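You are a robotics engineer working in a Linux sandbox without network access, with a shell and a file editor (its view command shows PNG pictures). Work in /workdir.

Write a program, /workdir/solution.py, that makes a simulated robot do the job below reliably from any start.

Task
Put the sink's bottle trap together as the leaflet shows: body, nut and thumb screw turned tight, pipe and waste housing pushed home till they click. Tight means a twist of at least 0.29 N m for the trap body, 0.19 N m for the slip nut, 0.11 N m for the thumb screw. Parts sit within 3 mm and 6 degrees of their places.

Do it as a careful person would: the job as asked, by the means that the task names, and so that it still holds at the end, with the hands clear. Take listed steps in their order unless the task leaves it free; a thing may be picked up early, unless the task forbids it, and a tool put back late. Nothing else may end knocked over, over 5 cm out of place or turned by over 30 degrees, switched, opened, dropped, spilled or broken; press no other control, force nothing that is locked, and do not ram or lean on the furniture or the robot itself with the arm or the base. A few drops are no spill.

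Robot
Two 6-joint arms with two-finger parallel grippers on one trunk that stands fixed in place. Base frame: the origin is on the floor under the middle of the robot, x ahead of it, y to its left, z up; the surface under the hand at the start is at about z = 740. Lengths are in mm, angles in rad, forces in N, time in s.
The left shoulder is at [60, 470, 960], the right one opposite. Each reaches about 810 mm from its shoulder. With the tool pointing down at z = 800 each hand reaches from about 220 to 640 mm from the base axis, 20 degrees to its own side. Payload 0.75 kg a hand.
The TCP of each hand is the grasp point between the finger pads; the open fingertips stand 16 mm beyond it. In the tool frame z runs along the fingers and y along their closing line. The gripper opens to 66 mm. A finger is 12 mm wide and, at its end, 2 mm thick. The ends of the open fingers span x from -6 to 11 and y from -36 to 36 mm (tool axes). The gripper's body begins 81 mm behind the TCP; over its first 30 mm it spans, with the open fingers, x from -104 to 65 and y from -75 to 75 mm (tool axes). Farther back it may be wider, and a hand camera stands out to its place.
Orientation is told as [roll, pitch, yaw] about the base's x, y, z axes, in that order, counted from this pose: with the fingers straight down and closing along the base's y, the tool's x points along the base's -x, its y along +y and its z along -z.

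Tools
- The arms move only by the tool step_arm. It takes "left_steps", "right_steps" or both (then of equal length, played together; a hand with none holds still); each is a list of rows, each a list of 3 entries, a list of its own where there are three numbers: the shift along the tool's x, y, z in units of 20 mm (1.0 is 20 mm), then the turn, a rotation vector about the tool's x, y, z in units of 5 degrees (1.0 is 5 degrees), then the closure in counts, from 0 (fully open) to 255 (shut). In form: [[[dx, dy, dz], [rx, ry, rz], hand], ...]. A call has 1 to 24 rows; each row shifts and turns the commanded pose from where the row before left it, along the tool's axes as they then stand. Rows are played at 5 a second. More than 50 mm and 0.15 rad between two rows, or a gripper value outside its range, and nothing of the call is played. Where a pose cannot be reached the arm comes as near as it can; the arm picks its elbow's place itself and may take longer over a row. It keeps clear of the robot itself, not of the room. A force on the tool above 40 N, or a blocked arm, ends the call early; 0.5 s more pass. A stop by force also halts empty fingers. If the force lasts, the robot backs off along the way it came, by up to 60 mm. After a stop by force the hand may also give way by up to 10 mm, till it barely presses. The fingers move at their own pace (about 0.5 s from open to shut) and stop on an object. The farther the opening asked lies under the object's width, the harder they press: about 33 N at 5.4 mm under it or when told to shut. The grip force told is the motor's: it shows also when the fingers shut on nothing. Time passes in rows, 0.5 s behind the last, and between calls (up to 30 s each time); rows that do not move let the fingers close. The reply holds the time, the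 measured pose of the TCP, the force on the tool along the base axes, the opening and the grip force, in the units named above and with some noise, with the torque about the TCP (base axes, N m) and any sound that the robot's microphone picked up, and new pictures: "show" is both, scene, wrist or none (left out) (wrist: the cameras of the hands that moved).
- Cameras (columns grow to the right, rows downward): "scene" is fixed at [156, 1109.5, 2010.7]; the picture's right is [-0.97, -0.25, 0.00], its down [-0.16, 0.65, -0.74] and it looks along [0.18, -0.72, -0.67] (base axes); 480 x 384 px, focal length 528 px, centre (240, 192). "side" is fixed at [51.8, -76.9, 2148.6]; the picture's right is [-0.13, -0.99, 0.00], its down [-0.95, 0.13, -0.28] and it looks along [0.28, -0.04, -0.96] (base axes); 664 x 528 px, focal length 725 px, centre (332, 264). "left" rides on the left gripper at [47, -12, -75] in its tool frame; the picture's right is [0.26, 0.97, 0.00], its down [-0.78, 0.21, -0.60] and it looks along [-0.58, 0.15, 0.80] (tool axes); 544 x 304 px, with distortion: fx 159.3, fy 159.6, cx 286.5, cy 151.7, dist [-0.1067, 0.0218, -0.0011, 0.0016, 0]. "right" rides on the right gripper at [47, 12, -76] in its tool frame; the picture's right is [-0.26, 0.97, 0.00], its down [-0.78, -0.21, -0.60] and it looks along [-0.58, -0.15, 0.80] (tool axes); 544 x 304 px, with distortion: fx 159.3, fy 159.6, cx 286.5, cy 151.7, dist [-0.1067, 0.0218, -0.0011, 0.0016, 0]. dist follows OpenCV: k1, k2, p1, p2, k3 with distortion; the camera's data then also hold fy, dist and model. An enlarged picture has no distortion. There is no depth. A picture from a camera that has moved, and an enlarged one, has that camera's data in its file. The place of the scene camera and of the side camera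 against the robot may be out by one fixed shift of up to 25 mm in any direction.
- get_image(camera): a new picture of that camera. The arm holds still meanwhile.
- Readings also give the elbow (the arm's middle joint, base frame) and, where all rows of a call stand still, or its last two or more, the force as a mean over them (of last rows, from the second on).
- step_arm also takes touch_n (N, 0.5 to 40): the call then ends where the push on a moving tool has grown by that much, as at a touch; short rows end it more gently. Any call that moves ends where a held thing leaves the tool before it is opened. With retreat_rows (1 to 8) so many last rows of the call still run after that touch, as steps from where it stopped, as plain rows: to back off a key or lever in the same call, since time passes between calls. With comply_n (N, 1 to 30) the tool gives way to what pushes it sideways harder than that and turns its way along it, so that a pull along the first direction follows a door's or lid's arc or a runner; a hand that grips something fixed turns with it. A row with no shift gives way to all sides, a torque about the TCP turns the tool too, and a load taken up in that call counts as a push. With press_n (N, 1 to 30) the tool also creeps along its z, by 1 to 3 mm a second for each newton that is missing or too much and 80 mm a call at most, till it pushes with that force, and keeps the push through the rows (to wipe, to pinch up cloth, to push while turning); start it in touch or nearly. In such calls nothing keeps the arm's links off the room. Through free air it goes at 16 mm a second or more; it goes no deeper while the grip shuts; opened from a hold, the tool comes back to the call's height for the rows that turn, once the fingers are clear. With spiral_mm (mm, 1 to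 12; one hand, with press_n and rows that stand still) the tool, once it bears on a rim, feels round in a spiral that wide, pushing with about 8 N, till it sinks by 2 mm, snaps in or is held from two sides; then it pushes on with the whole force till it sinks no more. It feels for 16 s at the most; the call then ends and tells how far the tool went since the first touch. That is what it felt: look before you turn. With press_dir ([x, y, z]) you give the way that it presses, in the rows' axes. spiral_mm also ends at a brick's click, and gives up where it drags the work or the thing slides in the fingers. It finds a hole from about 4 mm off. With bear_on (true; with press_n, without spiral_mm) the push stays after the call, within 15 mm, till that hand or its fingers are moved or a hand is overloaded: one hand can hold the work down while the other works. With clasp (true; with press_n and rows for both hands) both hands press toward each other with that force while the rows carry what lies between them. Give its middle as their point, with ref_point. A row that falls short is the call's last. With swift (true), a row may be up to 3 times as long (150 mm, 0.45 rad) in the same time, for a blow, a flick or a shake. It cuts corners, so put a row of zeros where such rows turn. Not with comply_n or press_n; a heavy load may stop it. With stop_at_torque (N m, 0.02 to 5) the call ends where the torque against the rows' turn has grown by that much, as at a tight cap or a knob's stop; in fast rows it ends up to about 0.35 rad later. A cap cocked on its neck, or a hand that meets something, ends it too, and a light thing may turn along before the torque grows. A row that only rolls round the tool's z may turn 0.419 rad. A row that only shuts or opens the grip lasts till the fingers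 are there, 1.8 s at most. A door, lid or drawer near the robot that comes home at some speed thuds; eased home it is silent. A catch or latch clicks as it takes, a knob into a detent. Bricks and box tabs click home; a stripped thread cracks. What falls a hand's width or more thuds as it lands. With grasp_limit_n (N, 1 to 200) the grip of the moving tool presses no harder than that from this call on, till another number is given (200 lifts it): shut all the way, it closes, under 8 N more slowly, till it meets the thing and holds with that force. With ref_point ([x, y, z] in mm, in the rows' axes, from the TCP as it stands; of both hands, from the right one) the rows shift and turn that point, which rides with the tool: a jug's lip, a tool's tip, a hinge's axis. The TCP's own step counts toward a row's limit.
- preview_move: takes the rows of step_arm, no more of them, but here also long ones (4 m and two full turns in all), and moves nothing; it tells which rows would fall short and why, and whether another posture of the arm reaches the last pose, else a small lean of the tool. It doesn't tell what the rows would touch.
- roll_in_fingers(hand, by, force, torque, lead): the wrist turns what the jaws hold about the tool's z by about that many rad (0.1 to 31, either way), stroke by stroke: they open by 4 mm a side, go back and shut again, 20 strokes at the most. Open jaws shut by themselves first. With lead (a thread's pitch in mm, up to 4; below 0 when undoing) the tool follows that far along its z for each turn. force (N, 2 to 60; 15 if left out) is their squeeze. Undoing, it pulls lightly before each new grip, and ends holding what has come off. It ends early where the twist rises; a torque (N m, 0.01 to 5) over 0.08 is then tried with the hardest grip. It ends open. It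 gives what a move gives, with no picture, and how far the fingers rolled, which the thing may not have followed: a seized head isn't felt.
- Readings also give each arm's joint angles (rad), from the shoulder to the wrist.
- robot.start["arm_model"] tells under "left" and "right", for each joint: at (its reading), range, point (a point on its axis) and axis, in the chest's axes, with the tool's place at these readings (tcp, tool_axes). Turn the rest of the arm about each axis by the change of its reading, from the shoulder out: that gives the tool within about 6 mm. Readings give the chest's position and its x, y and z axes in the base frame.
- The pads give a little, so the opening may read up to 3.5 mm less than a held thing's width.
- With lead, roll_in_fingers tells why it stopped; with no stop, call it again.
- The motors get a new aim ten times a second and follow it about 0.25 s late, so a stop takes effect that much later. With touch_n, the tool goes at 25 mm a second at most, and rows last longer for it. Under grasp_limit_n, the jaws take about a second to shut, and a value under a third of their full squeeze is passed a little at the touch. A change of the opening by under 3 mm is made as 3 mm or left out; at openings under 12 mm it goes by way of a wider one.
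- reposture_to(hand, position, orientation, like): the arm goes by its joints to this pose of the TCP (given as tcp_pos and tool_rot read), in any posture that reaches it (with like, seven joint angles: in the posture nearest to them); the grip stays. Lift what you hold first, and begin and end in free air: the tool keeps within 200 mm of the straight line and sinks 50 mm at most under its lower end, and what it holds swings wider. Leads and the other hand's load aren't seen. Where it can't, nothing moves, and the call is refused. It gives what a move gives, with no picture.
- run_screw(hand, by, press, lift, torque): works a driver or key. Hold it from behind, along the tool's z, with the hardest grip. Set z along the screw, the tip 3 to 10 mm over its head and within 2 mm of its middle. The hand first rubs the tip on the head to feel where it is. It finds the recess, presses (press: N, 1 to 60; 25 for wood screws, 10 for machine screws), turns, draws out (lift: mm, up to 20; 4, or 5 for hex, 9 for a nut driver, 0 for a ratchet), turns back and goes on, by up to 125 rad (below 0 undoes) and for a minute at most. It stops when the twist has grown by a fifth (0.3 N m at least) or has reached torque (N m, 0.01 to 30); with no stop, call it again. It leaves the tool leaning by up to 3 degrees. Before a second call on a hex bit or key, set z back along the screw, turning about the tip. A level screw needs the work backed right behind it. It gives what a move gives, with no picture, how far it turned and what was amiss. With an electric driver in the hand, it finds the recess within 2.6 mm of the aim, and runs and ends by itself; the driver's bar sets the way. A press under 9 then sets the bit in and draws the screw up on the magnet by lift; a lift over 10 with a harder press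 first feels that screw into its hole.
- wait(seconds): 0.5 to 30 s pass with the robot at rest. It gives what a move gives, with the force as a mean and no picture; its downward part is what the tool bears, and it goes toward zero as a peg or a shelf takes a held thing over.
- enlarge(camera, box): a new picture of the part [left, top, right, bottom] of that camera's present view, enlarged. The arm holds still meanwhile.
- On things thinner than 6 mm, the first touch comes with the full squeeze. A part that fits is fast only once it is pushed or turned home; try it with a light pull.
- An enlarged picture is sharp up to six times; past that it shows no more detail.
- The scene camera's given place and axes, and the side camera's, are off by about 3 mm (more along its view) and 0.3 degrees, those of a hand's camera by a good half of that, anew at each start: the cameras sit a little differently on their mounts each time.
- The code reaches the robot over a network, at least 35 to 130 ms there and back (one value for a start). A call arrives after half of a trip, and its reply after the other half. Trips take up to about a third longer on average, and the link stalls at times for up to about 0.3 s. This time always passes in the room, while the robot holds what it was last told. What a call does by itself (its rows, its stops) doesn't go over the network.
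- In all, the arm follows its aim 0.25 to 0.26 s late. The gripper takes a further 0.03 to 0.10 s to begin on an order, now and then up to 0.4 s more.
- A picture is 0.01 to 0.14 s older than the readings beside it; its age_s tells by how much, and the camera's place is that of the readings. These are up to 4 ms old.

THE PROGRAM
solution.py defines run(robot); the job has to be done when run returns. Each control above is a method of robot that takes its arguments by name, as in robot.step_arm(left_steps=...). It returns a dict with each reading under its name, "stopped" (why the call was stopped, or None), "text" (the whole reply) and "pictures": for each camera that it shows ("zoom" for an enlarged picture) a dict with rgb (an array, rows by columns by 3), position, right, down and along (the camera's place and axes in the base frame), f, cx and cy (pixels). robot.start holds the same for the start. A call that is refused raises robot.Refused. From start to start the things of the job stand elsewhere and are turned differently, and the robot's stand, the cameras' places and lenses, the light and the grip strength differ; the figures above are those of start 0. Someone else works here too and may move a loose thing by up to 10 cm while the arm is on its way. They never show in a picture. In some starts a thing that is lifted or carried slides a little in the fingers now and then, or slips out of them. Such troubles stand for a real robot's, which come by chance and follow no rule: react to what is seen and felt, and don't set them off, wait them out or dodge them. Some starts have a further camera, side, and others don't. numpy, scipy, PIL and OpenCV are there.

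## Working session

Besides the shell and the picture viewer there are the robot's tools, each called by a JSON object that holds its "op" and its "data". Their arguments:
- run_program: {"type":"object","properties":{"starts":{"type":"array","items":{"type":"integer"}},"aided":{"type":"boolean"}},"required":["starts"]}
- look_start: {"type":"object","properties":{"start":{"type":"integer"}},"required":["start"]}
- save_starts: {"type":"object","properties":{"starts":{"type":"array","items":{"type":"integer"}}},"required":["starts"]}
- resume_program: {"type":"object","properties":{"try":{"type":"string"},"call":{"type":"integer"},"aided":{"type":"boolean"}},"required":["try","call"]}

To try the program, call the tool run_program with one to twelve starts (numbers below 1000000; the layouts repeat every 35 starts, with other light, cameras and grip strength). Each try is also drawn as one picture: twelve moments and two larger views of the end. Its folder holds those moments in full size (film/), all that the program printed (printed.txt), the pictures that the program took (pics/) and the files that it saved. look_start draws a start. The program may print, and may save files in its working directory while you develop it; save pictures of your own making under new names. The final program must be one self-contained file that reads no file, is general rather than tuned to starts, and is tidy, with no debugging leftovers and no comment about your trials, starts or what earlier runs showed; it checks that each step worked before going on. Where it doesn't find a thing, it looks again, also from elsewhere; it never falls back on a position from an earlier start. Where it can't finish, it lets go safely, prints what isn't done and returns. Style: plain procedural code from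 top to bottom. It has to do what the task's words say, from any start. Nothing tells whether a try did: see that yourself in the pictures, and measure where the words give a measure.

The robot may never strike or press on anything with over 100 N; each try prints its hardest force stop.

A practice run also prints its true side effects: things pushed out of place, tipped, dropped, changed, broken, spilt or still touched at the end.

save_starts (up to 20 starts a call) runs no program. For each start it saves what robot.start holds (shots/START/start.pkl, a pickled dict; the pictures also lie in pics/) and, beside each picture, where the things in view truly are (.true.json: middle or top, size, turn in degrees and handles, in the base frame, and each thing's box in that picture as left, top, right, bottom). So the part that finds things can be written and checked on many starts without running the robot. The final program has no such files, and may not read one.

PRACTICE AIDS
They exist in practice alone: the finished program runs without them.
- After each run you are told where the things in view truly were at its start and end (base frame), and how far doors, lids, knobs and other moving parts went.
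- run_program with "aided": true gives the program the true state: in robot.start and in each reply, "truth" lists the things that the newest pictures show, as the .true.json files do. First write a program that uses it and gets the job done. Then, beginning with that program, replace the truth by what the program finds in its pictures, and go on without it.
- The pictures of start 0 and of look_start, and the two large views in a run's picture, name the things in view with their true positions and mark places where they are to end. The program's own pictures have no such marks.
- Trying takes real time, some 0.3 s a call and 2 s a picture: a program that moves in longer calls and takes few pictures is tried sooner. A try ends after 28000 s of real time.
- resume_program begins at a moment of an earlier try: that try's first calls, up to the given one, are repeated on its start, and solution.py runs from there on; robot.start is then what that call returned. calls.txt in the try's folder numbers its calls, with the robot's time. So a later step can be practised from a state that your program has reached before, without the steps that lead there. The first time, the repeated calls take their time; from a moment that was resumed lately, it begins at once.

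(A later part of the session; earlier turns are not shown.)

```bash
cd /workdir && cat src/1_geometry.py src/2_parts.py && cat build.sh dev/full.py
```

```text
"""Puts the bottle trap together in the leaflet's order.

The hand cameras find the parts by fitting their outlines. Every fit also refines a model of
each arm's own errors, so that the arms can be steered by their joint readings.
Lengths are in mm, angles in rad, poses are 4x4 matrices.
"""
import itertools
from types import SimpleNamespace as Record

import cv2
import numpy as np
from numpy.linalg import norm
from scipy.spatial import ConvexHull
from scipy.spatial.transform import Rotation

# ---------------------------------------------------------------- geometry

X, Y, Z = np.eye(3)
PI = np.pi


def rot(vector):
    return cv2.Rodrigues(np.array(vector, float))[0]


def rotvec(matrix):
    return cv2.Rodrigues(np.array(matrix[:3, :3]))[0].ravel()


def frame(turn=np.eye(3), place=(0, 0, 0)):
    pose = np.eye(4)
    pose[:3, :3], pose[:3, 3] = turn, place
    return pose


def shift(vector):
    return frame(place=vector)


def inv(pose):
    return frame(pose[:3, :3].T, -pose[:3, 3] @ pose[:3, :3])


def apply(pose, points):
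    return np.asarray(points) @ pose[:3, :3].T + pose[:3, 3]


def unit(vector):
    return vector / (norm(vector, axis=-1, keepdims=True) + 1e-12)


def skew(v):
    return np.array([[0, -v[2], v[1]], [v[2], 0, -v[0]], [-v[1], v[0], 0]])


def angle(a, b):
    return np.arccos(np.clip(unit(a) @ unit(b), -1, 1))


def swing(a, b):
    """The shortest turn that takes direction a to b."""
    return rot(unit(np.cross(a, b)) * angle(a, b))


def heading(yaw):
    return np.array([np.cos(yaw), np.sin(yaw), 0])


def twisted(pose, twist, about):
    """The pose shifted by twist[:3] and turned by twist[3:] about a point."""
    turn = rot(twist[3:])
    return frame(turn, about + twist[:3] - turn @ about) @ pose


def twist_to(a, b):
    """The twist about pose a's origin that leads to pose b."""
    return np.r_[b[:3, 3] - a[:3, 3], rotvec(b @ inv(a))]


def between(a, b, count):
    """So many poses that lead evenly from a to b."""
    return [twisted(a, twist_to(a, b) * (k + 1) / count, a[:3, 3]) for k in range(count)]


def carry_twist(source, target):
    """Maps a twist about one point to the same motion told about another point."""
    matrix = np.eye(6)
    matrix[:3, 3:] = skew(source - target)
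    return matrix


def turn_twist(turn):
    matrix = np.zeros((6, 6))
    matrix[:3, :3] = matrix[3:, 3:] = turn
    return matrix


def pointing(yaw, tilt=0.0, spin=0.0):
    """Tool axes: fingers down, then raised by tilt toward yaw, then rolled by spin."""
    return rot(Z * yaw) @ rot(Y * (PI - tilt)) @ rot(Z * spin)


# ---------------------------------------------------------------- the arms

HANDS = ("left", "right")
HELPER, WORKER = HANDS
OTHER = {"left": "right", "right": "left"}
SIDE = {"left": 1, "right": -1}
SHOULDER = {hand: np.array([60.0, 470 * SIDE[hand], 960]) for hand in HANDS}
JOINT_AXES = (2, 1, 1, 2, 1, 2)
JOINT_SIGNS = {"left": np.array([-1, 1, 1, -1, 1, -1]), "right": np.ones(6)}
LINKS = np.array([[0, 0, 0], [59.55, 0, 300], [0, 0, 0], [0, 0, 300], [0, 0, 0], [0, 0, 199.75]])
JOINT_LOW = np.array([-3.0, -1.75, 0.42, -2.95, -1.75, -3.0])
JOINT_HIGH = np.array([3.0, 1.20, 3.05, 2.95, 2.15, 3.0])

# An arm's errors: joint offsets, shift and turn of its foot, shift and turn of its camera.
ERROR_SPREAD = np.tile([.02, .015, .015, .04, .02, .04] + [3] * 3 + [.01] * 3 + [2] * 3 + [.008] * 3, 2)
ERROR_SLOT = {"left": slice(0, 18), "right": slice(18, 36)}

state = Record()


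def chain(hand, joints):
    """The tool's pose by the motors' readings, and each joint's axis and place."""
    turn, place, axes, places = np.eye(3), SHOULDER[hand], [], []
    for value, axis, link in zip(joints, JOINT_AXES, LINKS):
        axes.append(turn[:, axis])
        places.append(place)
        turn = turn @ rot((X, Y, Z)[axis] * value)
        place = place + turn @ link
    return frame(turn, place), np.array(axes), np.array(places)


def read_pose(hand, joints):
    return chain(hand, joints)[0]


def jacobian(hand, joints):
    pose, axes, places = chain(hand, joints)
    return np.vstack([np.cross(axes, pose[:3, 3] - places).T, axes.T])


def read_joints(hand, pose):
    """The joints at which the motors would read this pose; None out of reach. For level fingers the wrist bends up."""
    wrist = apply(pose, -LINKS[5]) - SHOULDER[hand]
    upper, fore, crank = norm(LINKS[1]), norm(LINKS[3]), np.arctan2(LINKS[1, 0], LINKS[1, 2])
    cosine = (wrist @ wrist - upper ** 2 - fore ** 2) / (2 * upper * fore)
    if abs(cosine) > 1:
        return None
    bend = np.arccos(cosine)
    waist = np.arctan2(wrist[1], wrist[0])
    lean = np.arctan2(norm(wrist[:2]), wrist[2]) - np.arctan2(fore * np.sin(bend), upper + fore * cosine)
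    m = (rot(Z * waist) @ rot(Y * (lean + bend))).T @ pose[:3, :3]
    sign = 1 if pose[2, 2] < -.33 else -1
    return np.array([waist, lean - crank, bend + crank, np.arctan2(sign * m[1, 2], sign * m[0, 2]),
                     sign * np.arccos(np.clip(m[2, 2], -1, 1)), np.arctan2(sign * m[2, 1], -sign * m[2, 0])])


def joints_near(hand, joints, pose, hold):
    """The joints that read this pose, found from close ones; hold weighs keeping to those."""
    now, scale = read_pose(hand, joints), np.repeat([1 / 200, 1], 3)
    miss = np.r_[pose[:3, 3] - now[:3, 3], rotvec(pose @ inv(now))] * scale
    system = np.vstack([jacobian(hand, joints) * scale[:, None], hold * np.eye(6)])
    return joints + np.linalg.lstsq(system, np.r_[miss, np.zeros(6)], rcond=None)[0]


def foot_pose(hand):
    return twisted(np.eye(4), state.errors[ERROR_SLOT[hand]][6:12], SHOULDER[hand])


def tool_pose(hand, joints=None):
    """Where the tool truly is at these joint readings."""
    joints = state.joints[hand] if joints is None else joints
    return foot_pose(hand) @ read_pose(hand, joints + state.errors[ERROR_SLOT[hand]][:6])


def joints_for(hand, pose):
    """The joint readings that truly put the tool at this pose; None where there are none."""
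    joints = read_joints(hand, inv(foot_pose(hand)) @ pose)
    if joints is None:
        return None
    joints = joints - state.errors[ERROR_SLOT[hand]][:6]
    return joints if (joints > JOINT_LOW).all() and (joints < JOINT_HIGH).all() and abs(joints[4]) > .25 else None


def camera_mount(hand):
    mount = state.mount[hand]
    return twisted(mount, state.errors[ERROR_SLOT[hand]][12:], mount[:3, 3])


def bearing(hand, place):
    return np.arctan2(place[1] - SHOULDER[hand][1], place[0] - SHOULDER[hand][0])


def reach(hand, place):
    return norm((place - SHOULDER[hand])[:2])


# ---------------------------------------------------------------- the parts' shapes

TABLE_TOP, BOARD_TOP = 740.0, 752.0

# Sections of the round parts: radius, height, and whether that corner shows as an edge
# (-1: neither it nor the side that follows is a real outline).
PROFILES = {
    "bowl": [(0, 0, 0), (26, 0, 1), (26, 27, 0), (29, 27, 1), (29, 30, 1), (24.3, 30, 0), (24.3, 41.2, 1),
             (23, 43, 1), (20.9, 43, 1), (20.9, 3, 0), (0, 3, 0)],
    "seal": [(25, 0, 0), (28.5, 0, 1), (28.5, 3, 1), (25, 3, 1)],
    "body": [(25.4, 0, 1), (28.5, 0, 1), (28.5, 14.2, 1), (27.8, 14.2, 0), (27.7, 59.7, 1), (25.6, 61.7, 1),
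             (23.1, 61.7, 0), (23.1, 78, 1), (20.7, 78, 1), (20.7, 75.7, 0), (16.4, 75.7, 1), (16.4, 58, 0),
             (24.7, 58, 0)],
    "washer": [(16.4, 0, 0), (20.5, 0, 1), (20.5, 6, 1), (17.5, 6, 1), (16.4, 5, 1)],
    "nut": [(24.2, 0, 1), (27.5, 0, 1), (27.5, 18, 1), (26.5, 19, 0), (18, 19, 1), (16.4, 18, 0), (16.4, 16, 1),
            (24.2, 16, 0)],
    "pipe": [(13, 0, 1), (15, 0, 1), (16, 1.2, 1), (16, 67, 0), (19, 67, 1), (19, 71, 1), (16, 71, 0),
             (16, 83.8, 1), (15, 85, 1), (13, 85, 1)],
    "housing": [(16.7, 0, 0), (19.8, 0, 1), (19.8, 18.4, 0), (28.5, 27, 1), (28.5, 36, 1), (21.2, 36, 0),
                (21.2, 38, 1), (20.4, 39, 1), (18.2, 39, 1), (18.2, 20, 0)],
    "gasket": [(22, 0, 1), (28.5, 0, 1), (28.5, 4, 1), (22, 4, 1)],
    "strainer": [(3.8, 0, 0), (17, 0, 1), (17, 9.5, 0), (29, 9.5, 1), (29, 11, 0), (28.2, 12, 1), (16.4, 12, 1),
                 (15.6, 11, 0), (15.6, 2, 0), (3.8, 2, 1)],
    "screw": [(0, 0, 0), (2, 0, 1), (3, 1, 0), (3, 14, 0), (7, 14, 1), (7, 25, 0), (12, 25, 1), (12, 36.2, 1),
              (11, 37, 1), (0, 37, 0)],
    "block": [(3.7, 0, 0), (15, 0, -1), (15, 16, 0), (3.7, 16, 1)],
    **{ring + " peg": [(0, 0, 0), (radius, 0, 0), (radius, 12, 0), (radius - 1, 13, 1), (0, 13, 0)]
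       for ring, radius in (("seal", 23.6), ("washer", 15.3), ("gasket", 20.8))},
}
FIXTURES = {"seal peg": (-60, 130), "washer peg": (-60, 220), "gasket peg": (-60, -130), "block": (-10, -310)}
BOARD_HALF = np.array([170, 380])
OUTLET = [(12.4, 20, 0), (16.1, 20, 0), (16.1, 51.6, 1), (12.4, 51.6, 1)]
BOSS = [(3, 20, 0), (7, 20, -1), (7, 28, 1), (3.3, 28, 1)]


def make_shape(pieces, lines=()):
    """Round pieces, each with its pose in the shape's frame, and straight edges."""
    pieces = [(np.array(profile, float), pose) for profile, pose in pieces]
    rims = [apply(pose, [r * heading(yaw) + z * Z for r, z, _ in profile for yaw in np.arange(16) * PI / 8])
            for profile, pose in pieces]
    points = np.vstack(rims + [np.array(line) for line in lines])
    hull = points[ConvexHull(points).vertices]
    middle = Z * (hull[:, 2].min() + hull[:, 2].max()) / 2
    drums = [(inv(pose), np.array([(max(a[0], b[0]), a[1], b[1]) for a, b in zip(profile, profile[1:]) if b[1] > a[1]]))
             for profile, pose in pieces]
    return Record(pieces=pieces, lines=lines, hull=hull, drums=drums, middle=middle, height=hull[:, 2].max(),
                  size=norm(hull - middle, axis=1).max())


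def part_shape(name):
    pieces, lines = [(PROFILES[name], np.eye(4))], []
    if name == "body":
        pieces.append((OUTLET, frame(rot(Y * PI / 2), Z * 37.7)))
    if name == "housing":
        pieces.append((BOSS, np.eye(4)))
    if name == "block":
        corners = [21.2 * heading(PI / 4 + k * PI / 2) + 16 * Z for k in range(5)]
        lines = list(zip(corners, corners[1:]))
    return make_shape(pieces, lines)


SHAPES = {name: part_shape(name) for name in PROFILES}


def ray_hits(shape, origins, ways):
    """How far along each ray it crosses the shape's faces (nan for a miss)."""
    found = []
    for profile, pose in shape.pieces:
        a, b = profile[:, :2], np.roll(profile[:, :2], -1, 0)
        flat = a[:, 1] == b[:, 1]
        slope = (b[:, 0] - a[:, 0]) / np.where(flat, 1, b[:, 1] - a[:, 1])
        px, py, pz = apply(inv(pose), origins).T[:, :, None]
        dx, dy, dz = (ways @ pose[:3, :3]).T[:, :, None]
        r0, r1 = a[:, 0] + slope * (pz - a[:, 1]), slope * dz
        qa, qb, qc = dx * dx + dy * dy - r1 * r1, px * dx + py * dy - r0 * r1, px * px + py * py - r0 * r0
        with np.errstate(all="ignore"):
            root = np.sqrt(qb * qb - qa * qc)
            for t in ((root - qb) / qa, (-root - qb) / qa):
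                z = pz + t * dz
                found.append(np.where(~flat & ((z - a[:, 1]) * (z - b[:, 1]) <= 0), t, np.nan))
            t = (a[flat, 1] - pz) / dz
            r = np.hypot(px + t * dx, py + t * dy)
            found.append(np.where((r - a[flat, 0]) * (r - b[flat, 0]) <= 0, t, np.nan))
    return np.hstack(found)


def piece_edges(profile, eye, gap):
    """Rows of point, direction and outward normal along a round piece's rims and flanks."""
    sides = np.roll(profile[:, :2], -1, 0) - profile[:, :2]
    lengths = norm(sides, axis=1)
    normals = np.c_[sides[:, 1], -sides[:, 0]] / lengths[:, None]
    rows = []
    for i, (r, z, shows) in enumerate(profile):
        if shows > 0:
            count = max(12, int(2 * PI * r / gap))
            yaw = np.arange(count) * 2 * PI / count
            out = np.stack([np.cos(yaw), np.sin(yaw), 0 * yaw], 1)
            corner = normals[i] + normals[i - 1]
            rows.append(np.stack([r * out + z * Z, out @ skew(-Z), corner[0] * out + corner[1] * Z], 1))
        if shows >= 0 and normals[i, 0] > .3 and lengths[i] > 1.2:
            cosine = (r - normals[i, 1] / normals[i, 0] * (eye[2] - z)) / (norm(eye[:2]) + 1e-9)
            for sign in (1, -1) if abs(cosine) < 1 else ():
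                out = heading(np.arctan2(eye[1], eye[0]) + sign * np.arccos(cosine))
                along = sides[i, 0] * out + sides[i, 1] * Z
                count = max(1, int(lengths[i] / gap))
                flank = np.tile([r * out + z * Z, along / lengths[i], normals[i, 0] * out + normals[i, 1] * Z],
                                (count, 1, 1))
                flank[:, 0] += (np.arange(count)[:, None] + .5) / count * along
                rows.append(flank)
    return np.concatenate(rows)


def outline(shape, pose, gap):
    """The edges that a camera sees of a shape at this pose in its frame: points, directions, weights."""
    eye = inv(pose)[:3, 3]
    rows = []
    for profile, place in shape.pieces:
        rows.append(piece_edges(profile, apply(inv(place), eye), gap) @ place[:3, :3].T)
        rows[-1][:, 0] += place[:3, 3]
    for a, b in shape.lines:
        rows.append([[point, unit(b - a), Z] for point in np.linspace(a, b, int(norm(b - a) / gap))])
    points, ways, normals = np.concatenate(rows).transpose(1, 0, 2)
    hits = ray_hits(shape, points + .03 * normals, unit(eye - points))
    seen = ~(hits > 0).any(1)
    weights = np.where(~(hits < 0).any(1), 1, np.where((hits > -1.5).any(1), .4, .8))
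    return apply(pose, points[seen]), ways[seen] @ pose[:3, :3].T, weights[seen]


# A finger's corners in the tool frame, y counted outward from its pad.
FINGER = np.array([(x, y, z) for xs, ys, z in (((-6, 8), (0, 3), 16), ((-19, 19), (2, 28), -40), ((-21, 21), (0, 42), -70))
                   for x in xs for y in ys], float)


def finger_points(width):
    """Points on the outside of each finger, the closer together the nearer its tip."""
    rims = [np.vstack([rim, (rim[:2] + rim[2:]) / 2]) for rim in FINGER.reshape(3, 4, 3)]
    points = np.vstack([rims[0] + (rims[1] - rims[0]) * part for part in (0, .07, .15, .25, .35, .5, .7, 1)] + rims[2:])
    return [(points + Y * width / 2) * [1, sign, 1] - .7 * Y for sign in (1, -1)]


# ---------------------------------------------------------------- where things are

def new_thing(name, pose, spread, hand=None):
    """A belief about a part's pose: in the room, or in the tool frame of the hand that holds it."""
    shape = state.shapes[name]
    spread = np.array(spread, float)
    return Record(name=name, shape=shape, hand=hand, guess=pose, spread=spread, twist=np.zeros(6), sightings=[],
                  pivot=12 * Z if hand else apply(pose, shape.middle), gain=np.zeros((6, 36)), cov=np.diag(spread ** 2))


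def own_pose(thing):
    return twisted(thing.guess, thing.twist, thing.pivot)


def pose_of(thing):
    return tool_pose(thing.hand) @ own_pose(thing) if thing.hand else own_pose(thing)


def middle_of(thing):
    return apply(pose_of(thing), thing.shape.middle)


def arm_effect(hand, joints, point):
    """How a point that rides on the tool moves with the arm's joint and foot errors."""
    _, axes, places = chain(hand, joints + state.errors[ERROR_SLOT[hand]][:6])
    return np.hstack([np.vstack([np.cross(axes, point - places).T, axes.T]), carry_twist(SHOULDER[hand], point)])


def expected_view(thing, view):
    """The thing's pose in a camera's frame, and how that depends on the arms' errors and its own."""
    tool = tool_pose(view.hand, view.joints[view.hand])
    camera = tool @ camera_mount(view.hand)
    parent = tool_pose(thing.hand, view.joints[thing.hand]) if thing.hand else np.eye(4)
    pose = parent @ own_pose(thing)
    middle = apply(pose, thing.shape.middle)
    by_arms = np.zeros((6, 36))
    by_arms[:, ERROR_SLOT[view.hand]] = -np.hstack([arm_effect(view.hand, view.joints[view.hand], middle),
                                                    carry_twist(camera[:3, 3], middle) @ turn_twist(tool[:3, :3])])
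    if thing.hand:
        by_arms[:, ERROR_SLOT[thing.hand]][:, :12] += arm_effect(thing.hand, view.joints[thing.hand], middle)
    by_own = carry_twist(apply(parent, thing.pivot + thing.twist[:3]), middle) @ turn_twist(parent[:3, :3])
    to_camera = turn_twist(camera[:3, :3].T)
    return inv(camera) @ pose, to_camera @ by_arms, to_camera @ by_own


def pose_gap(shape, a, b):
    """The twist about the shape's middle that leads from pose b to pose a."""
    return np.r_[apply(a, shape.middle) - apply(b, shape.middle), rotvec(a @ inv(b))]


def adjust(rounds=2):
    """Fits the arms' errors and the things' poses to all sightings so far."""
    for _ in range(rounds):
        normal, pull = np.diag(ERROR_SPREAD ** -2), -state.errors / ERROR_SPREAD ** 2
        for thing in state.sighted:
            block, side = np.zeros((42, 42)), np.zeros(42)
            for sighting in thing.sightings:
                pose, by_arms, by_own = expected_view(thing, sighting)
                miss = sighting.offset - pose_gap(thing.shape, pose, sighting.pose)
                sighting.misfit = miss @ sighting.weight @ miss
                effect = np.hstack([by_arms, by_own])
                weighed = effect.T @ sighting.weight / (1 + sighting.age * sighting.misfit / 20)
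                block += weighed @ effect
                side += weighed @ miss
                sighting.age = 1
            thing.cov = np.linalg.inv(block[36:, 36:] + np.diag(thing.spread ** -2))
            thing.gain = thing.cov @ block[36:, :36]
            step = thing.cov @ (side[36:] - thing.twist / thing.spread ** 2)
            thing.twist = thing.twist + step
            normal += block[:36, :36] - block[:36, 36:] @ thing.gain
            pull += side[:36] - block[:36, 36:] @ step
        state.errors_cov = np.linalg.inv(normal)
        step = state.errors_cov @ pull
        state.errors = state.errors + step
        for thing in state.sighted:
            thing.twist = thing.twist - thing.gain @ step


def add_sighting(thing, sighting):
    if not thing.sightings:
        state.sighted.append(thing)
        if not thing.hand:  # Where on the table a part was expected tells nothing about the arms.
            thing.spread[:2] = 30
    thing.sightings.append(sighting)
    adjust()


#!/bin/bash
# ./build.sh            -> final;  ./build.sh exp.py -> with dev tools and an experiment
cd /workdir; cat src/[1-9]*.py > solution.py
if [ -n "$1" ]; then cat dev/dbg.py "$@" >> solution.py; fi
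python -c "compile(open('solution.py').read(),'s','exec')"
```

```bash
cd /workdir && cat src/3a_vision.py src/3b_finding.py
```

```text
# ---------------------------------------------------------------- pictures

def picture_pose(picture):
    return frame(rot(rotvec(np.c_[picture["right"], picture["down"], picture["along"]])), picture["position"])


def snapshot(hand, box):
    """An enlarged picture of a hand camera, with the arms' joints at that moment."""
    picture = state.robot.enlarge(camera=hand, box=[int(v) for v in box])["pictures"]["zoom"]
    state.joints[hand] = joints_near(hand, state.joints[hand], picture_pose(picture) @ inv(state.mount[hand]), .03)
    return Record(hand=hand, joints=dict(state.joints), widths=dict(state.width), rgb=np.asarray(picture["rgb"]),
                  f=picture["f"], centre=np.array([picture["cx"], picture["cy"]]), maps={})


def box_around(hand, points):
    """The part of a hand camera's picture that holds these points of the room."""
    lens = state.lens[hand]
    seen = apply(inv(tool_pose(hand) @ camera_mount(hand)), points)
    flat = np.clip(seen[:, :2] / np.maximum(seen[:, 2:], 10), -2, 2)
    r2 = (flat ** 2).sum(1, keepdims=True)
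    pixels = lens["f"] * flat * (1 + lens["dist"][0] * r2 + lens["dist"][1] * r2 ** 2) + [lens["cx"], lens["cy"]]
    size = np.array(np.shape(lens["rgb"])[1::-1])
    span = size * np.clip((np.ptp(pixels, axis=0) / size).max(), 1 / 6, 1)
    corner = np.clip((pixels.min(0) + pixels.max(0) - span) / 2, 0, size - span)
    return np.r_[corner, corner + span]


def project(view, points):
    return view.f * points[..., :2] / points[..., 2:] + view.centre


def edge_normals(view, points, ways):
    along = unit(project(view, points + .1 * ways) - project(view, points))
    return np.c_[along[:, 1], -along[:, 0]]


def pixel_effect(view, points, normals, about):
    """How far each point's image moves along its normal for a twist of the thing."""
    push = view.f / points[:, 2:] * np.c_[normals, -(normals * points[:, :2]).sum(1) / points[:, 2]]
    return np.c_[push, np.cross(points - about, push)]


def in_picture(view, points):
    pixels = project(view, points)
    return ((pixels > 2) & (pixels < np.array(view.rgb.shape[1::-1]) - 3)).all(1) & (points[:, 2] > 10)


def in_glare(view, points):
    """Which points fall where sunlight has burnt the picture out."""
    if "glare" not in view.maps:
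        view.maps["glare"] = cv2.erode(view.rgb.min(2), np.ones((7, 7))) > 238
    columns, rows = np.round(project(view, points)).astype(int).T
    return view.maps["glare"][rows, columns]


def unhidden(view, points, others=()):
    """Which points (camera frame) are not behind a finger, the other arm or another thing."""
    to_camera = inv(tool_pose(view.hand, view.joints[view.hand]) @ camera_mount(view.hand))
    free = np.ones(len(points), bool)
    for hand in HANDS:
        for corners in finger_points(view.widths[hand]):
            planes = ConvexHull(apply(to_camera @ tool_pose(hand, view.joints[hand]), corners)).equations
            slope = points @ planes[:, :3].T + 1e-9
            cut = (1.2 - planes[:, 3]) / slope
            free &= np.where(slope < 0, cut, 0).max(1) > np.where(slope > 0, cut, 1).min(1)
    centres, radii = arm_balls(OTHER[view.hand], view.joints[OTHER[view.hand]], 0)
    centres, ways = apply(to_camera, centres[radii > 10]), unit(points)
    along = np.clip(ways @ centres.T, 0, norm(points, axis=1, keepdims=True))
    free &= (norm(along[..., None] * ways[:, None] - centres, axis=2) > radii[radii > 10]).all(1)
    for other in others:
        pose = expected_view(other, view)[0]
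        middle = apply(pose, other.shape.middle)
        if len(points) and norm(np.cross(ways, middle), axis=1).min() < other.shape.size:
            hits = ray_hits(other.shape, apply(inv(pose), points), -ways @ pose[:3, :3])
            free &= ~((hits > 1) & (hits < norm(points, axis=1, keepdims=True))).any(1)
    return free


PAD = 200


def edge_maps(view, scale):
    """The picture's edges at a smaller scale, one padded map for each of twelve directions."""
    if scale not in view.maps:
        small = cv2.resize(view.rgb, None, fx=scale, fy=scale, interpolation=cv2.INTER_AREA)
        small = cv2.GaussianBlur(small.astype(np.float32), (0, 0), .6)
        gx, gy = cv2.Scharr(small, -1, 1, 0) / 32, cv2.Scharr(small, -1, 0, 1) / 32
        a, b = (gx * gx - gy * gy).sum(2), (2 * gx * gy).sum(2)
        strength = np.hypot(a, b) / (.35 + small.mean(2) / 150) ** 2
        strength, way = strength / (strength + 36), np.arctan2(b, a)
        maps = [strength * (np.maximum(np.cos(way - k * PI / 6), 0) ** 4 - .15) for k in range(12)]
        view.maps[scale] = np.array([np.pad(cv2.GaussianBlur(m, (0, 0), 1), PAD) for m in maps], np.float32)
    return view.maps[scale]


def shift_scores(view, scale, points, ways, weights, radius):
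    """How well an outline matches the picture's edges at each shift up to radius (scaled pixels)."""
    maps = edge_maps(view, scale)
    windows = np.lib.stride_tricks.sliding_window_view(maps, (2 * radius + 1,) * 2, axis=(1, 2))
    normals = edge_normals(view, points, ways)
    way = np.round(np.arctan2(normals[:, 1], normals[:, 0]) * 12 / PI).astype(int) % 12
    corner = np.round((project(view, points) + .5) * scale - .5).astype(int) + PAD - radius
    corner = np.clip(corner, 0, np.array(windows.shape[2:0:-1]) - 1)
    return np.tensordot(weights.astype(np.float32), windows[way, corner[:, 1], corner[:, 0]], 1) / weights.sum()


def clear_outline(view, shape, pose, gap, others):
    points, ways, weights = outline(shape, pose, gap)
    keep = in_picture(view, points) & unhidden(view, points, others)
    keep[keep] = ~in_glare(view, points[keep])
    return points[keep], ways[keep], weights[keep], weights[keep].sum() / weights.sum()


def rough_fit(view, shape, pose, cov, others):
    """Searches the poses that the belief allows for the one whose outline matches best."""
    middle = apply(pose, shape.middle)
    points, ways, weights, _ = clear_outline(view, shape, pose, 2.5, others)
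    if len(points) < 12:
        return pose
    scale = min(1.0, round(1.4 * middle[2] / view.f, 2))
    effect = scale * np.array([pixel_effect(view, points, np.tile(n, (len(points), 1)), middle) for n in np.eye(2)])
    slide = effect.mean(1)
    slide_cov = slide @ cov @ slide.T + .01 * np.eye(2)
    per_slide = cov @ slide.T @ np.linalg.inv(slide_cov)
    rest = np.linalg.cholesky(cov - per_slide @ slide @ cov + 1e-10 * np.eye(6))
    across = scale * pixel_effect(view, points, edge_normals(view, points, ways), middle)
    _, sizes, modes = np.linalg.svd(across @ rest / np.sqrt(len(points)), full_matrices=False)
    radius = int(np.clip(3 * np.sqrt(slide_cov.diagonal().max()), 1, 70))
    slides = np.stack(np.meshgrid(*[np.arange(-radius, radius + 1)] * 2), -1)
    penalty = ((slides @ np.linalg.inv(slide_cov)) * slides).sum(2)
    counts = [min(int(2.2 * size + .3), most) for size, most in zip(sizes, (5, 2, 1))]
    best = (-np.inf, pose)
    for amounts in itertools.product(*[np.arange(-n, n + 1) * 2.6 / (n + .5) for n in counts]):
        twist = rest @ (amounts @ modes[:3])
        move = twisted(np.eye(4), twist, middle)
        scores = shift_scores(view, scale, apply(move, points), ways @ move[:3, :3].T, weights, radius)
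        scores = scores - .004 * (penalty + np.dot(amounts, amounts))
        if scores.max() > best[0]:
            best = (scores.max(), twisted(pose, twist + per_slide @ slides.reshape(-1, 2)[scores.argmax()], middle))
    return best[1]


def edges_across(image, pixels, normals, span):
    """The four strongest edges on a line across each outline point: offsets and strengths."""
    steps = np.arange(-span - 1.5, span + 1.6, .5)
    colours = 0
    for aside in (-1.5, 0, 1.5):
        start = pixels + aside * np.c_[-normals[:, 1], normals[:, 0]]
        at = (start[:, None] + steps[:, None] * normals[:, None]).astype(np.float32)
        colours = colours + cv2.remap(image, at[..., 0], at[..., 1], cv2.INTER_CUBIC, borderMode=cv2.BORDER_REPLICATE) / 3
    contrast = norm(colours[:, 2:] - colours[:, :-2], axis=2) / (.35 + colours[:, 1:-1].mean(2) / 150)
    a, b, c = contrast[:, :-2], contrast[:, 1:-1], contrast[:, 2:]
    peaks = np.where((b > a) & (b >= c), b, 0)
    offsets = steps[2:-2] + np.clip(.25 * (a - c) / np.minimum(a - 2 * b + c, -1e-6), -1, 1)
    order = np.argsort(-peaks, 1)[:, :4]
    return np.take_along_axis(offsets, order, 1), np.take_along_axis(peaks, order, 1)


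def match(view, thing, others=()):
    """Fits the thing's outline to a picture. The result's support is the share of it found as edges."""
    shape = thing.shape
    expected, by_arms, by_own = expected_view(thing, view)
    by_arms = by_arms - by_own @ thing.gain
    sight = apply(expected, shape.middle)
    noise = np.diag([.12] * 3 + [.012] * 3) ** 2
    noise[:3, :3] += np.outer(sight, sight) * (.2 / shape.size) ** 2
    cov = by_arms @ state.errors_cov @ by_arms.T + by_own @ thing.cov @ by_own.T + 4 * noise
    belief = np.linalg.inv(cov)
    pose = rough_fit(view, shape, expected, cov, others)
    if norm(pose_gap(shape, pose, expected) * np.repeat([1, shape.size], 3)) > 4:
        pose = rough_fit(view, shape, pose, np.linalg.inv(belief + np.diag([.1] * 3 + [100] * 3)), others)
    image = cv2.GaussianBlur(view.rgb.astype(np.float32), (0, 0), .7)
    zoom = view.f / sight[2]
    result = Record(hand=view.hand, joints=view.joints, support=0, share=0, age=0, pose=pose, surprise=0)
    for slack in (.6 * zoom + .5, .3 * zoom + .6, .15 * zoom + .6, .05 * zoom + .65, .05 * zoom + .65):
        points, ways, weights, result.share = clear_outline(view, shape, pose, 1, others)
        if len(points) < 30:
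            return result
        middle = apply(pose, shape.middle)
        normals = edge_normals(view, points, ways)
        offsets, strengths = edges_across(image, project(view, points), normals, int(3 * slack + 2))
        quality = strengths ** 2 / (strengths ** 2 + 36) * np.sqrt(strengths / (strengths[:, :1] + 1e-6))
        effect = pixel_effect(view, points, normals, middle)
        moved, twist = pose_gap(shape, pose, expected), np.zeros(6)
        for _ in range(8):
            odds = quality * np.exp(-.5 * ((offsets - (effect @ twist)[:, None]) / slack) ** 2)
            odds *= weights[:, None] / (odds.sum(1, keepdims=True) + .15)
            normal, pull = effect.T * odds.sum(1) @ effect / 4, effect.T @ (odds * offsets).sum(1) / 4
            twist = np.linalg.solve(normal + belief, pull - belief @ moved)
        result.pose, pose = pose, twisted(pose, twist, middle)
    result.offset = np.linalg.solve(normal + np.diag([1e-4] * 3 + [1] * 3), pull)
    result.weight = np.linalg.solve(np.eye(6) + normal @ noise, normal)
    by_direction = np.linalg.solve(normals.T * weights @ normals + np.eye(2), normals.T * odds.sum(1) @ normals)
    result.support = min(odds.sum() / weights.sum(), np.linalg.eigvals(by_direction).real.min() + .1)
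    result.surprise = (moved + twist) @ belief @ (moved + twist)
    return result


# ---------------------------------------------------------------- finding parts in a picture

# The leans of its axis (degrees) at which a part comes to rest; the first is how it is laid out.
RESTS = {"bowl": (0, 180, 84), "seal": (0, 18), "body": (91, 0, 180), "washer": (0, 23), "nut": (0, 180, 90),
         "pipe": (87.4, 0, 180), "housing": (0, 180, 72, 90), "gasket": (0, 18), "strainer": (0, 180, 38, 160),
         "screw": (90, 180, 68)}
RINGS = ("seal", "washer", "gasket")
PEG_HEIGHT = 10.0


def resting_poses(shape, lean, level):
    """The part's poses at rest over the origin, in steps of yaw."""
    outlet = max((pose[:2, 2] for _, pose in shape.pieces), key=norm)
    steps, rolls = max(1, int(max(shape.size, 32) * np.sin(lean))), [0]
    if norm(outlet) > .5 and steps > 1:
        rolls = np.array([1.31, -1.31]) - np.arctan2(outlet[1], outlet[0])
    elif norm(outlet) > .5:
        steps = 30
    for roll in rolls:
        for yaw in np.arange(steps) * 2 * PI / steps:
            turn = rot(Z * yaw) @ rot(Y * lean) @ rot(Z * roll)
            yield frame(turn, np.r_[-(turn @ shape.middle)[:2], level - (shape.hull @ turn[2]).min()])


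def from_above(view):
    """The picture redrawn as if its camera looked straight down, at two pixels to the mm."""
    camera = tool_pose(view.hand, view.joints[view.hand]) @ camera_mount(view.hand)
    above = frame(pointing(0), camera[:3, 3])
    height = camera[2, 3] - BOARD_TOP - 15
    lens = np.array([[view.f, 0, view.centre[0]], [0, view.f, view.centre[1]], [0, 0, 1]])
    warp = np.diag([2 * height, 2 * height, 1]) @ (inv(above) @ camera)[:3, :3] @ np.linalg.inv(lens)
    rows, columns = view.rgb.shape[:2]
    corners = np.array([[0, 0, 1], [columns, 0, 1], [0, rows, 1], [columns, rows, 1]]) @ warp.T
    corners = np.clip(corners[:, :2] / np.maximum(corners[:, 2:], .05), -1000, 1000)
    low = corners.min(0)
    warp = np.array([[1, 0, -low[0]], [0, 1, -low[1]], [0, 0, 1]]) @ warp
    rgb = cv2.warpPerspective(view.rgb, warp, (np.ptp(corners, axis=0) + 9).astype(int).tolist(),
                              borderMode=cv2.BORDER_REPLICATE)
    return Record(rgb=rgb, f=2 * height, centre=-low, maps={}, pose=above, to_view=inv(camera) @ above)


def busy_spots(view, top):
    """Places on the table where edges of many directions meet, as they do on a part."""
    maps = np.maximum(edge_maps(top, .35)[:, PAD:-PAD, PAD:-PAD], 0)
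    busy = np.sort([cv2.GaussianBlur(m, (0, 0), 13) for m in maps], axis=0)[:8].mean(0)
    rows, columns = np.nonzero((busy == cv2.dilate(busy, np.ones((25, 25)))) & (busy > .0025))
    points = np.c_[np.c_[columns, rows] / .35 - top.centre, np.full(len(rows), top.f)] / 2
    seen = apply(top.to_view, points)
    spots = apply(top.pose, points)[in_picture(view, seen) & unhidden(view, seen)]
    return spots[(spots[:, 0] > 170) & (spots[:, 0] < 780) & (np.abs(spots[:, 1]) < 680)]


def tints(rgb):
    """Redness and yellowness of colours, free of their brightness."""
    light = np.log(rgb + 8.0)
    return light[..., :2] - light[..., 1:]


def wood_tint(views):
    """The board's tint in a camera, by which that camera's colour cast is allowed for."""
    tint = tints(np.array([view.rgb[::4, ::4] for view in views])).reshape(-1, 2)
    warmth = tint @ [.5, .85]
    return np.median(tint[warmth > np.percentile(warmth, 90) - .2], 0)


def coloured_like(name, hand, rgb):
    """Which of these pixels have the colour of the part or of paper."""
    red, yellow = np.moveaxis(tints(rgb) - state.wood[hand], -1, 0)
    cool, crimson = -(1.05 * red + 1.75 * yellow), red - .55 * yellow
    light, burnt = np.log(rgb.mean(-1) + 8), rgb.min(-1) > 225
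    if name == "seal":
        return (light < np.percentile(light, 65) - .55) & (cool < 1.9) & (crimson < .2)
    if name == "washer":
        return cool > 1.9
    if name == "gasket":
        return crimson > .17
    if name == "screw":
        return (yellow > .15) & (crimson < -.13)
    if name == "paper":
        return (np.abs(cool - .95) < .3) & (np.abs(crimson) < .07) & ~burnt
    return (cool > .55) & (cool < 2) & (crimson < .17) | burnt


def colour_match(name, view, shape, pose):
    """From 0 to 1: the part's colour inside its outline, none in its bore, and no leaflet round it."""
    middle = apply(pose, shape.middle)
    across = unit(np.cross(middle, X))
    grid = np.linspace(-1.3, 1.3, 27) * shape.size
    points = (middle + grid[:, None, None] * across + grid[:, None] * unit(np.cross(middle, across))).reshape(-1, 3)
    points = points[in_picture(view, points) & unhidden(view, points)]
    inside = np.isfinite(ray_hits(shape, apply(inv(pose), points), unit(points) @ pose[:3, :3])).any(1)
    pixels = np.round(project(view, points)).astype(int)
    sides = ConvexHull(project(view, apply(pose, shape.hull))).equations
    outside = (pixels @ sides[:, :2].T + sides[:, 2]).max(1) > -1
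    if inside.sum() < 5 or outside.sum() < 5:
        return 0
    rgb = view.rgb[pixels[:, 1], pixels[:, 0]]
    like = coloured_like(name, view.hand, rgb)
    bore = ~inside & ~outside
    merit = like[inside].mean() * (1 - .6 * like[bore].sum() / (bore.sum() + 15))
    return merit * (1 - .8 * coloured_like("paper", view.hand, rgb)[outside].mean())


def best_rests(top, name, lean, spot):
    """The few resting poses near a spot whose outlines match the edges best, with their scores."""
    shape = state.shapes[name]
    scale, radius = (.35, 26) if shape.size > 25 else (.6, 40)
    scored = []
    for pose in resting_poses(shape, np.radians(lean), BOARD_TOP + PEG_HEIGHT * (name in state.on_pegs)):
        pose = inv(top.pose) @ shift(spot * [1, 1, 0]) @ pose
        scores = shift_scores(top, scale, *outline(shape, pose, shape.size / 10), radius)
        row, column = np.unravel_index(scores.argmax(), scores.shape)
        scored.append((scores.max(), shift(np.r_[column - radius, row - radius, 0] / (2 * scale)) @ pose))
    return sorted(scored, key=lambda pair: -pair[0])[:3]


def candidates(view, wanted, spots=None):
    """Likely poses in one picture for the wanted parts, {name: leans}, at given spots or anywhere."""
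    top = from_above(view)
    spots = busy_spots(view, top) if spots is None else spots
    found = []
    for name, leans in wanted.items():
        shape = state.shapes[name]
        colour = cv2.blur(coloured_like(name, view.hand, top.rgb[::4, ::4]).astype(np.float32), (35, 35))
        bests = []
        for spot, lean in itertools.product(spots, leans):
            pixel = project(top, apply(inv(top.pose), spot)).astype(int) // 4
            column, row = np.clip(pixel, 0, np.array(colour.shape[::-1]) - 1)
            if colour[row, column] > (.15 if shape.size > 40 else .015):
                bests += [(score * colour_match(name, view, shape, top.to_view @ pose), top.pose @ pose)
                          for score, pose in best_rests(top, name, lean, spot)]
        for score, pose in sorted(bests, key=lambda pair: -pair[0])[:5 + len(leans) // 3]:
            sway = .03 if len(leans) < 5 else .1
            thing = new_thing(name, pose, [3, 3, 6, sway, sway, .12])
            _, by_arms, by_own = expected_view(thing, view)
            thing.gain = np.linalg.solve(by_own, by_arms)
            sighting = match(view, thing) if score > .03 else None
            if sighting and sighting.share > .5:
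                seen = top.pose @ inv(top.to_view) @ sighting.pose
                merit = sighting.support ** 2 * colour_match(name, view, shape, sighting.pose) * sighting.share ** .3
                found.append(Record(name=name, pose=seen, place=apply(seen, shape.middle), merit=merit, sighting=sighting))
    view.maps = {}
    return sorted(found, key=lambda candidate: -candidate.merit)
```

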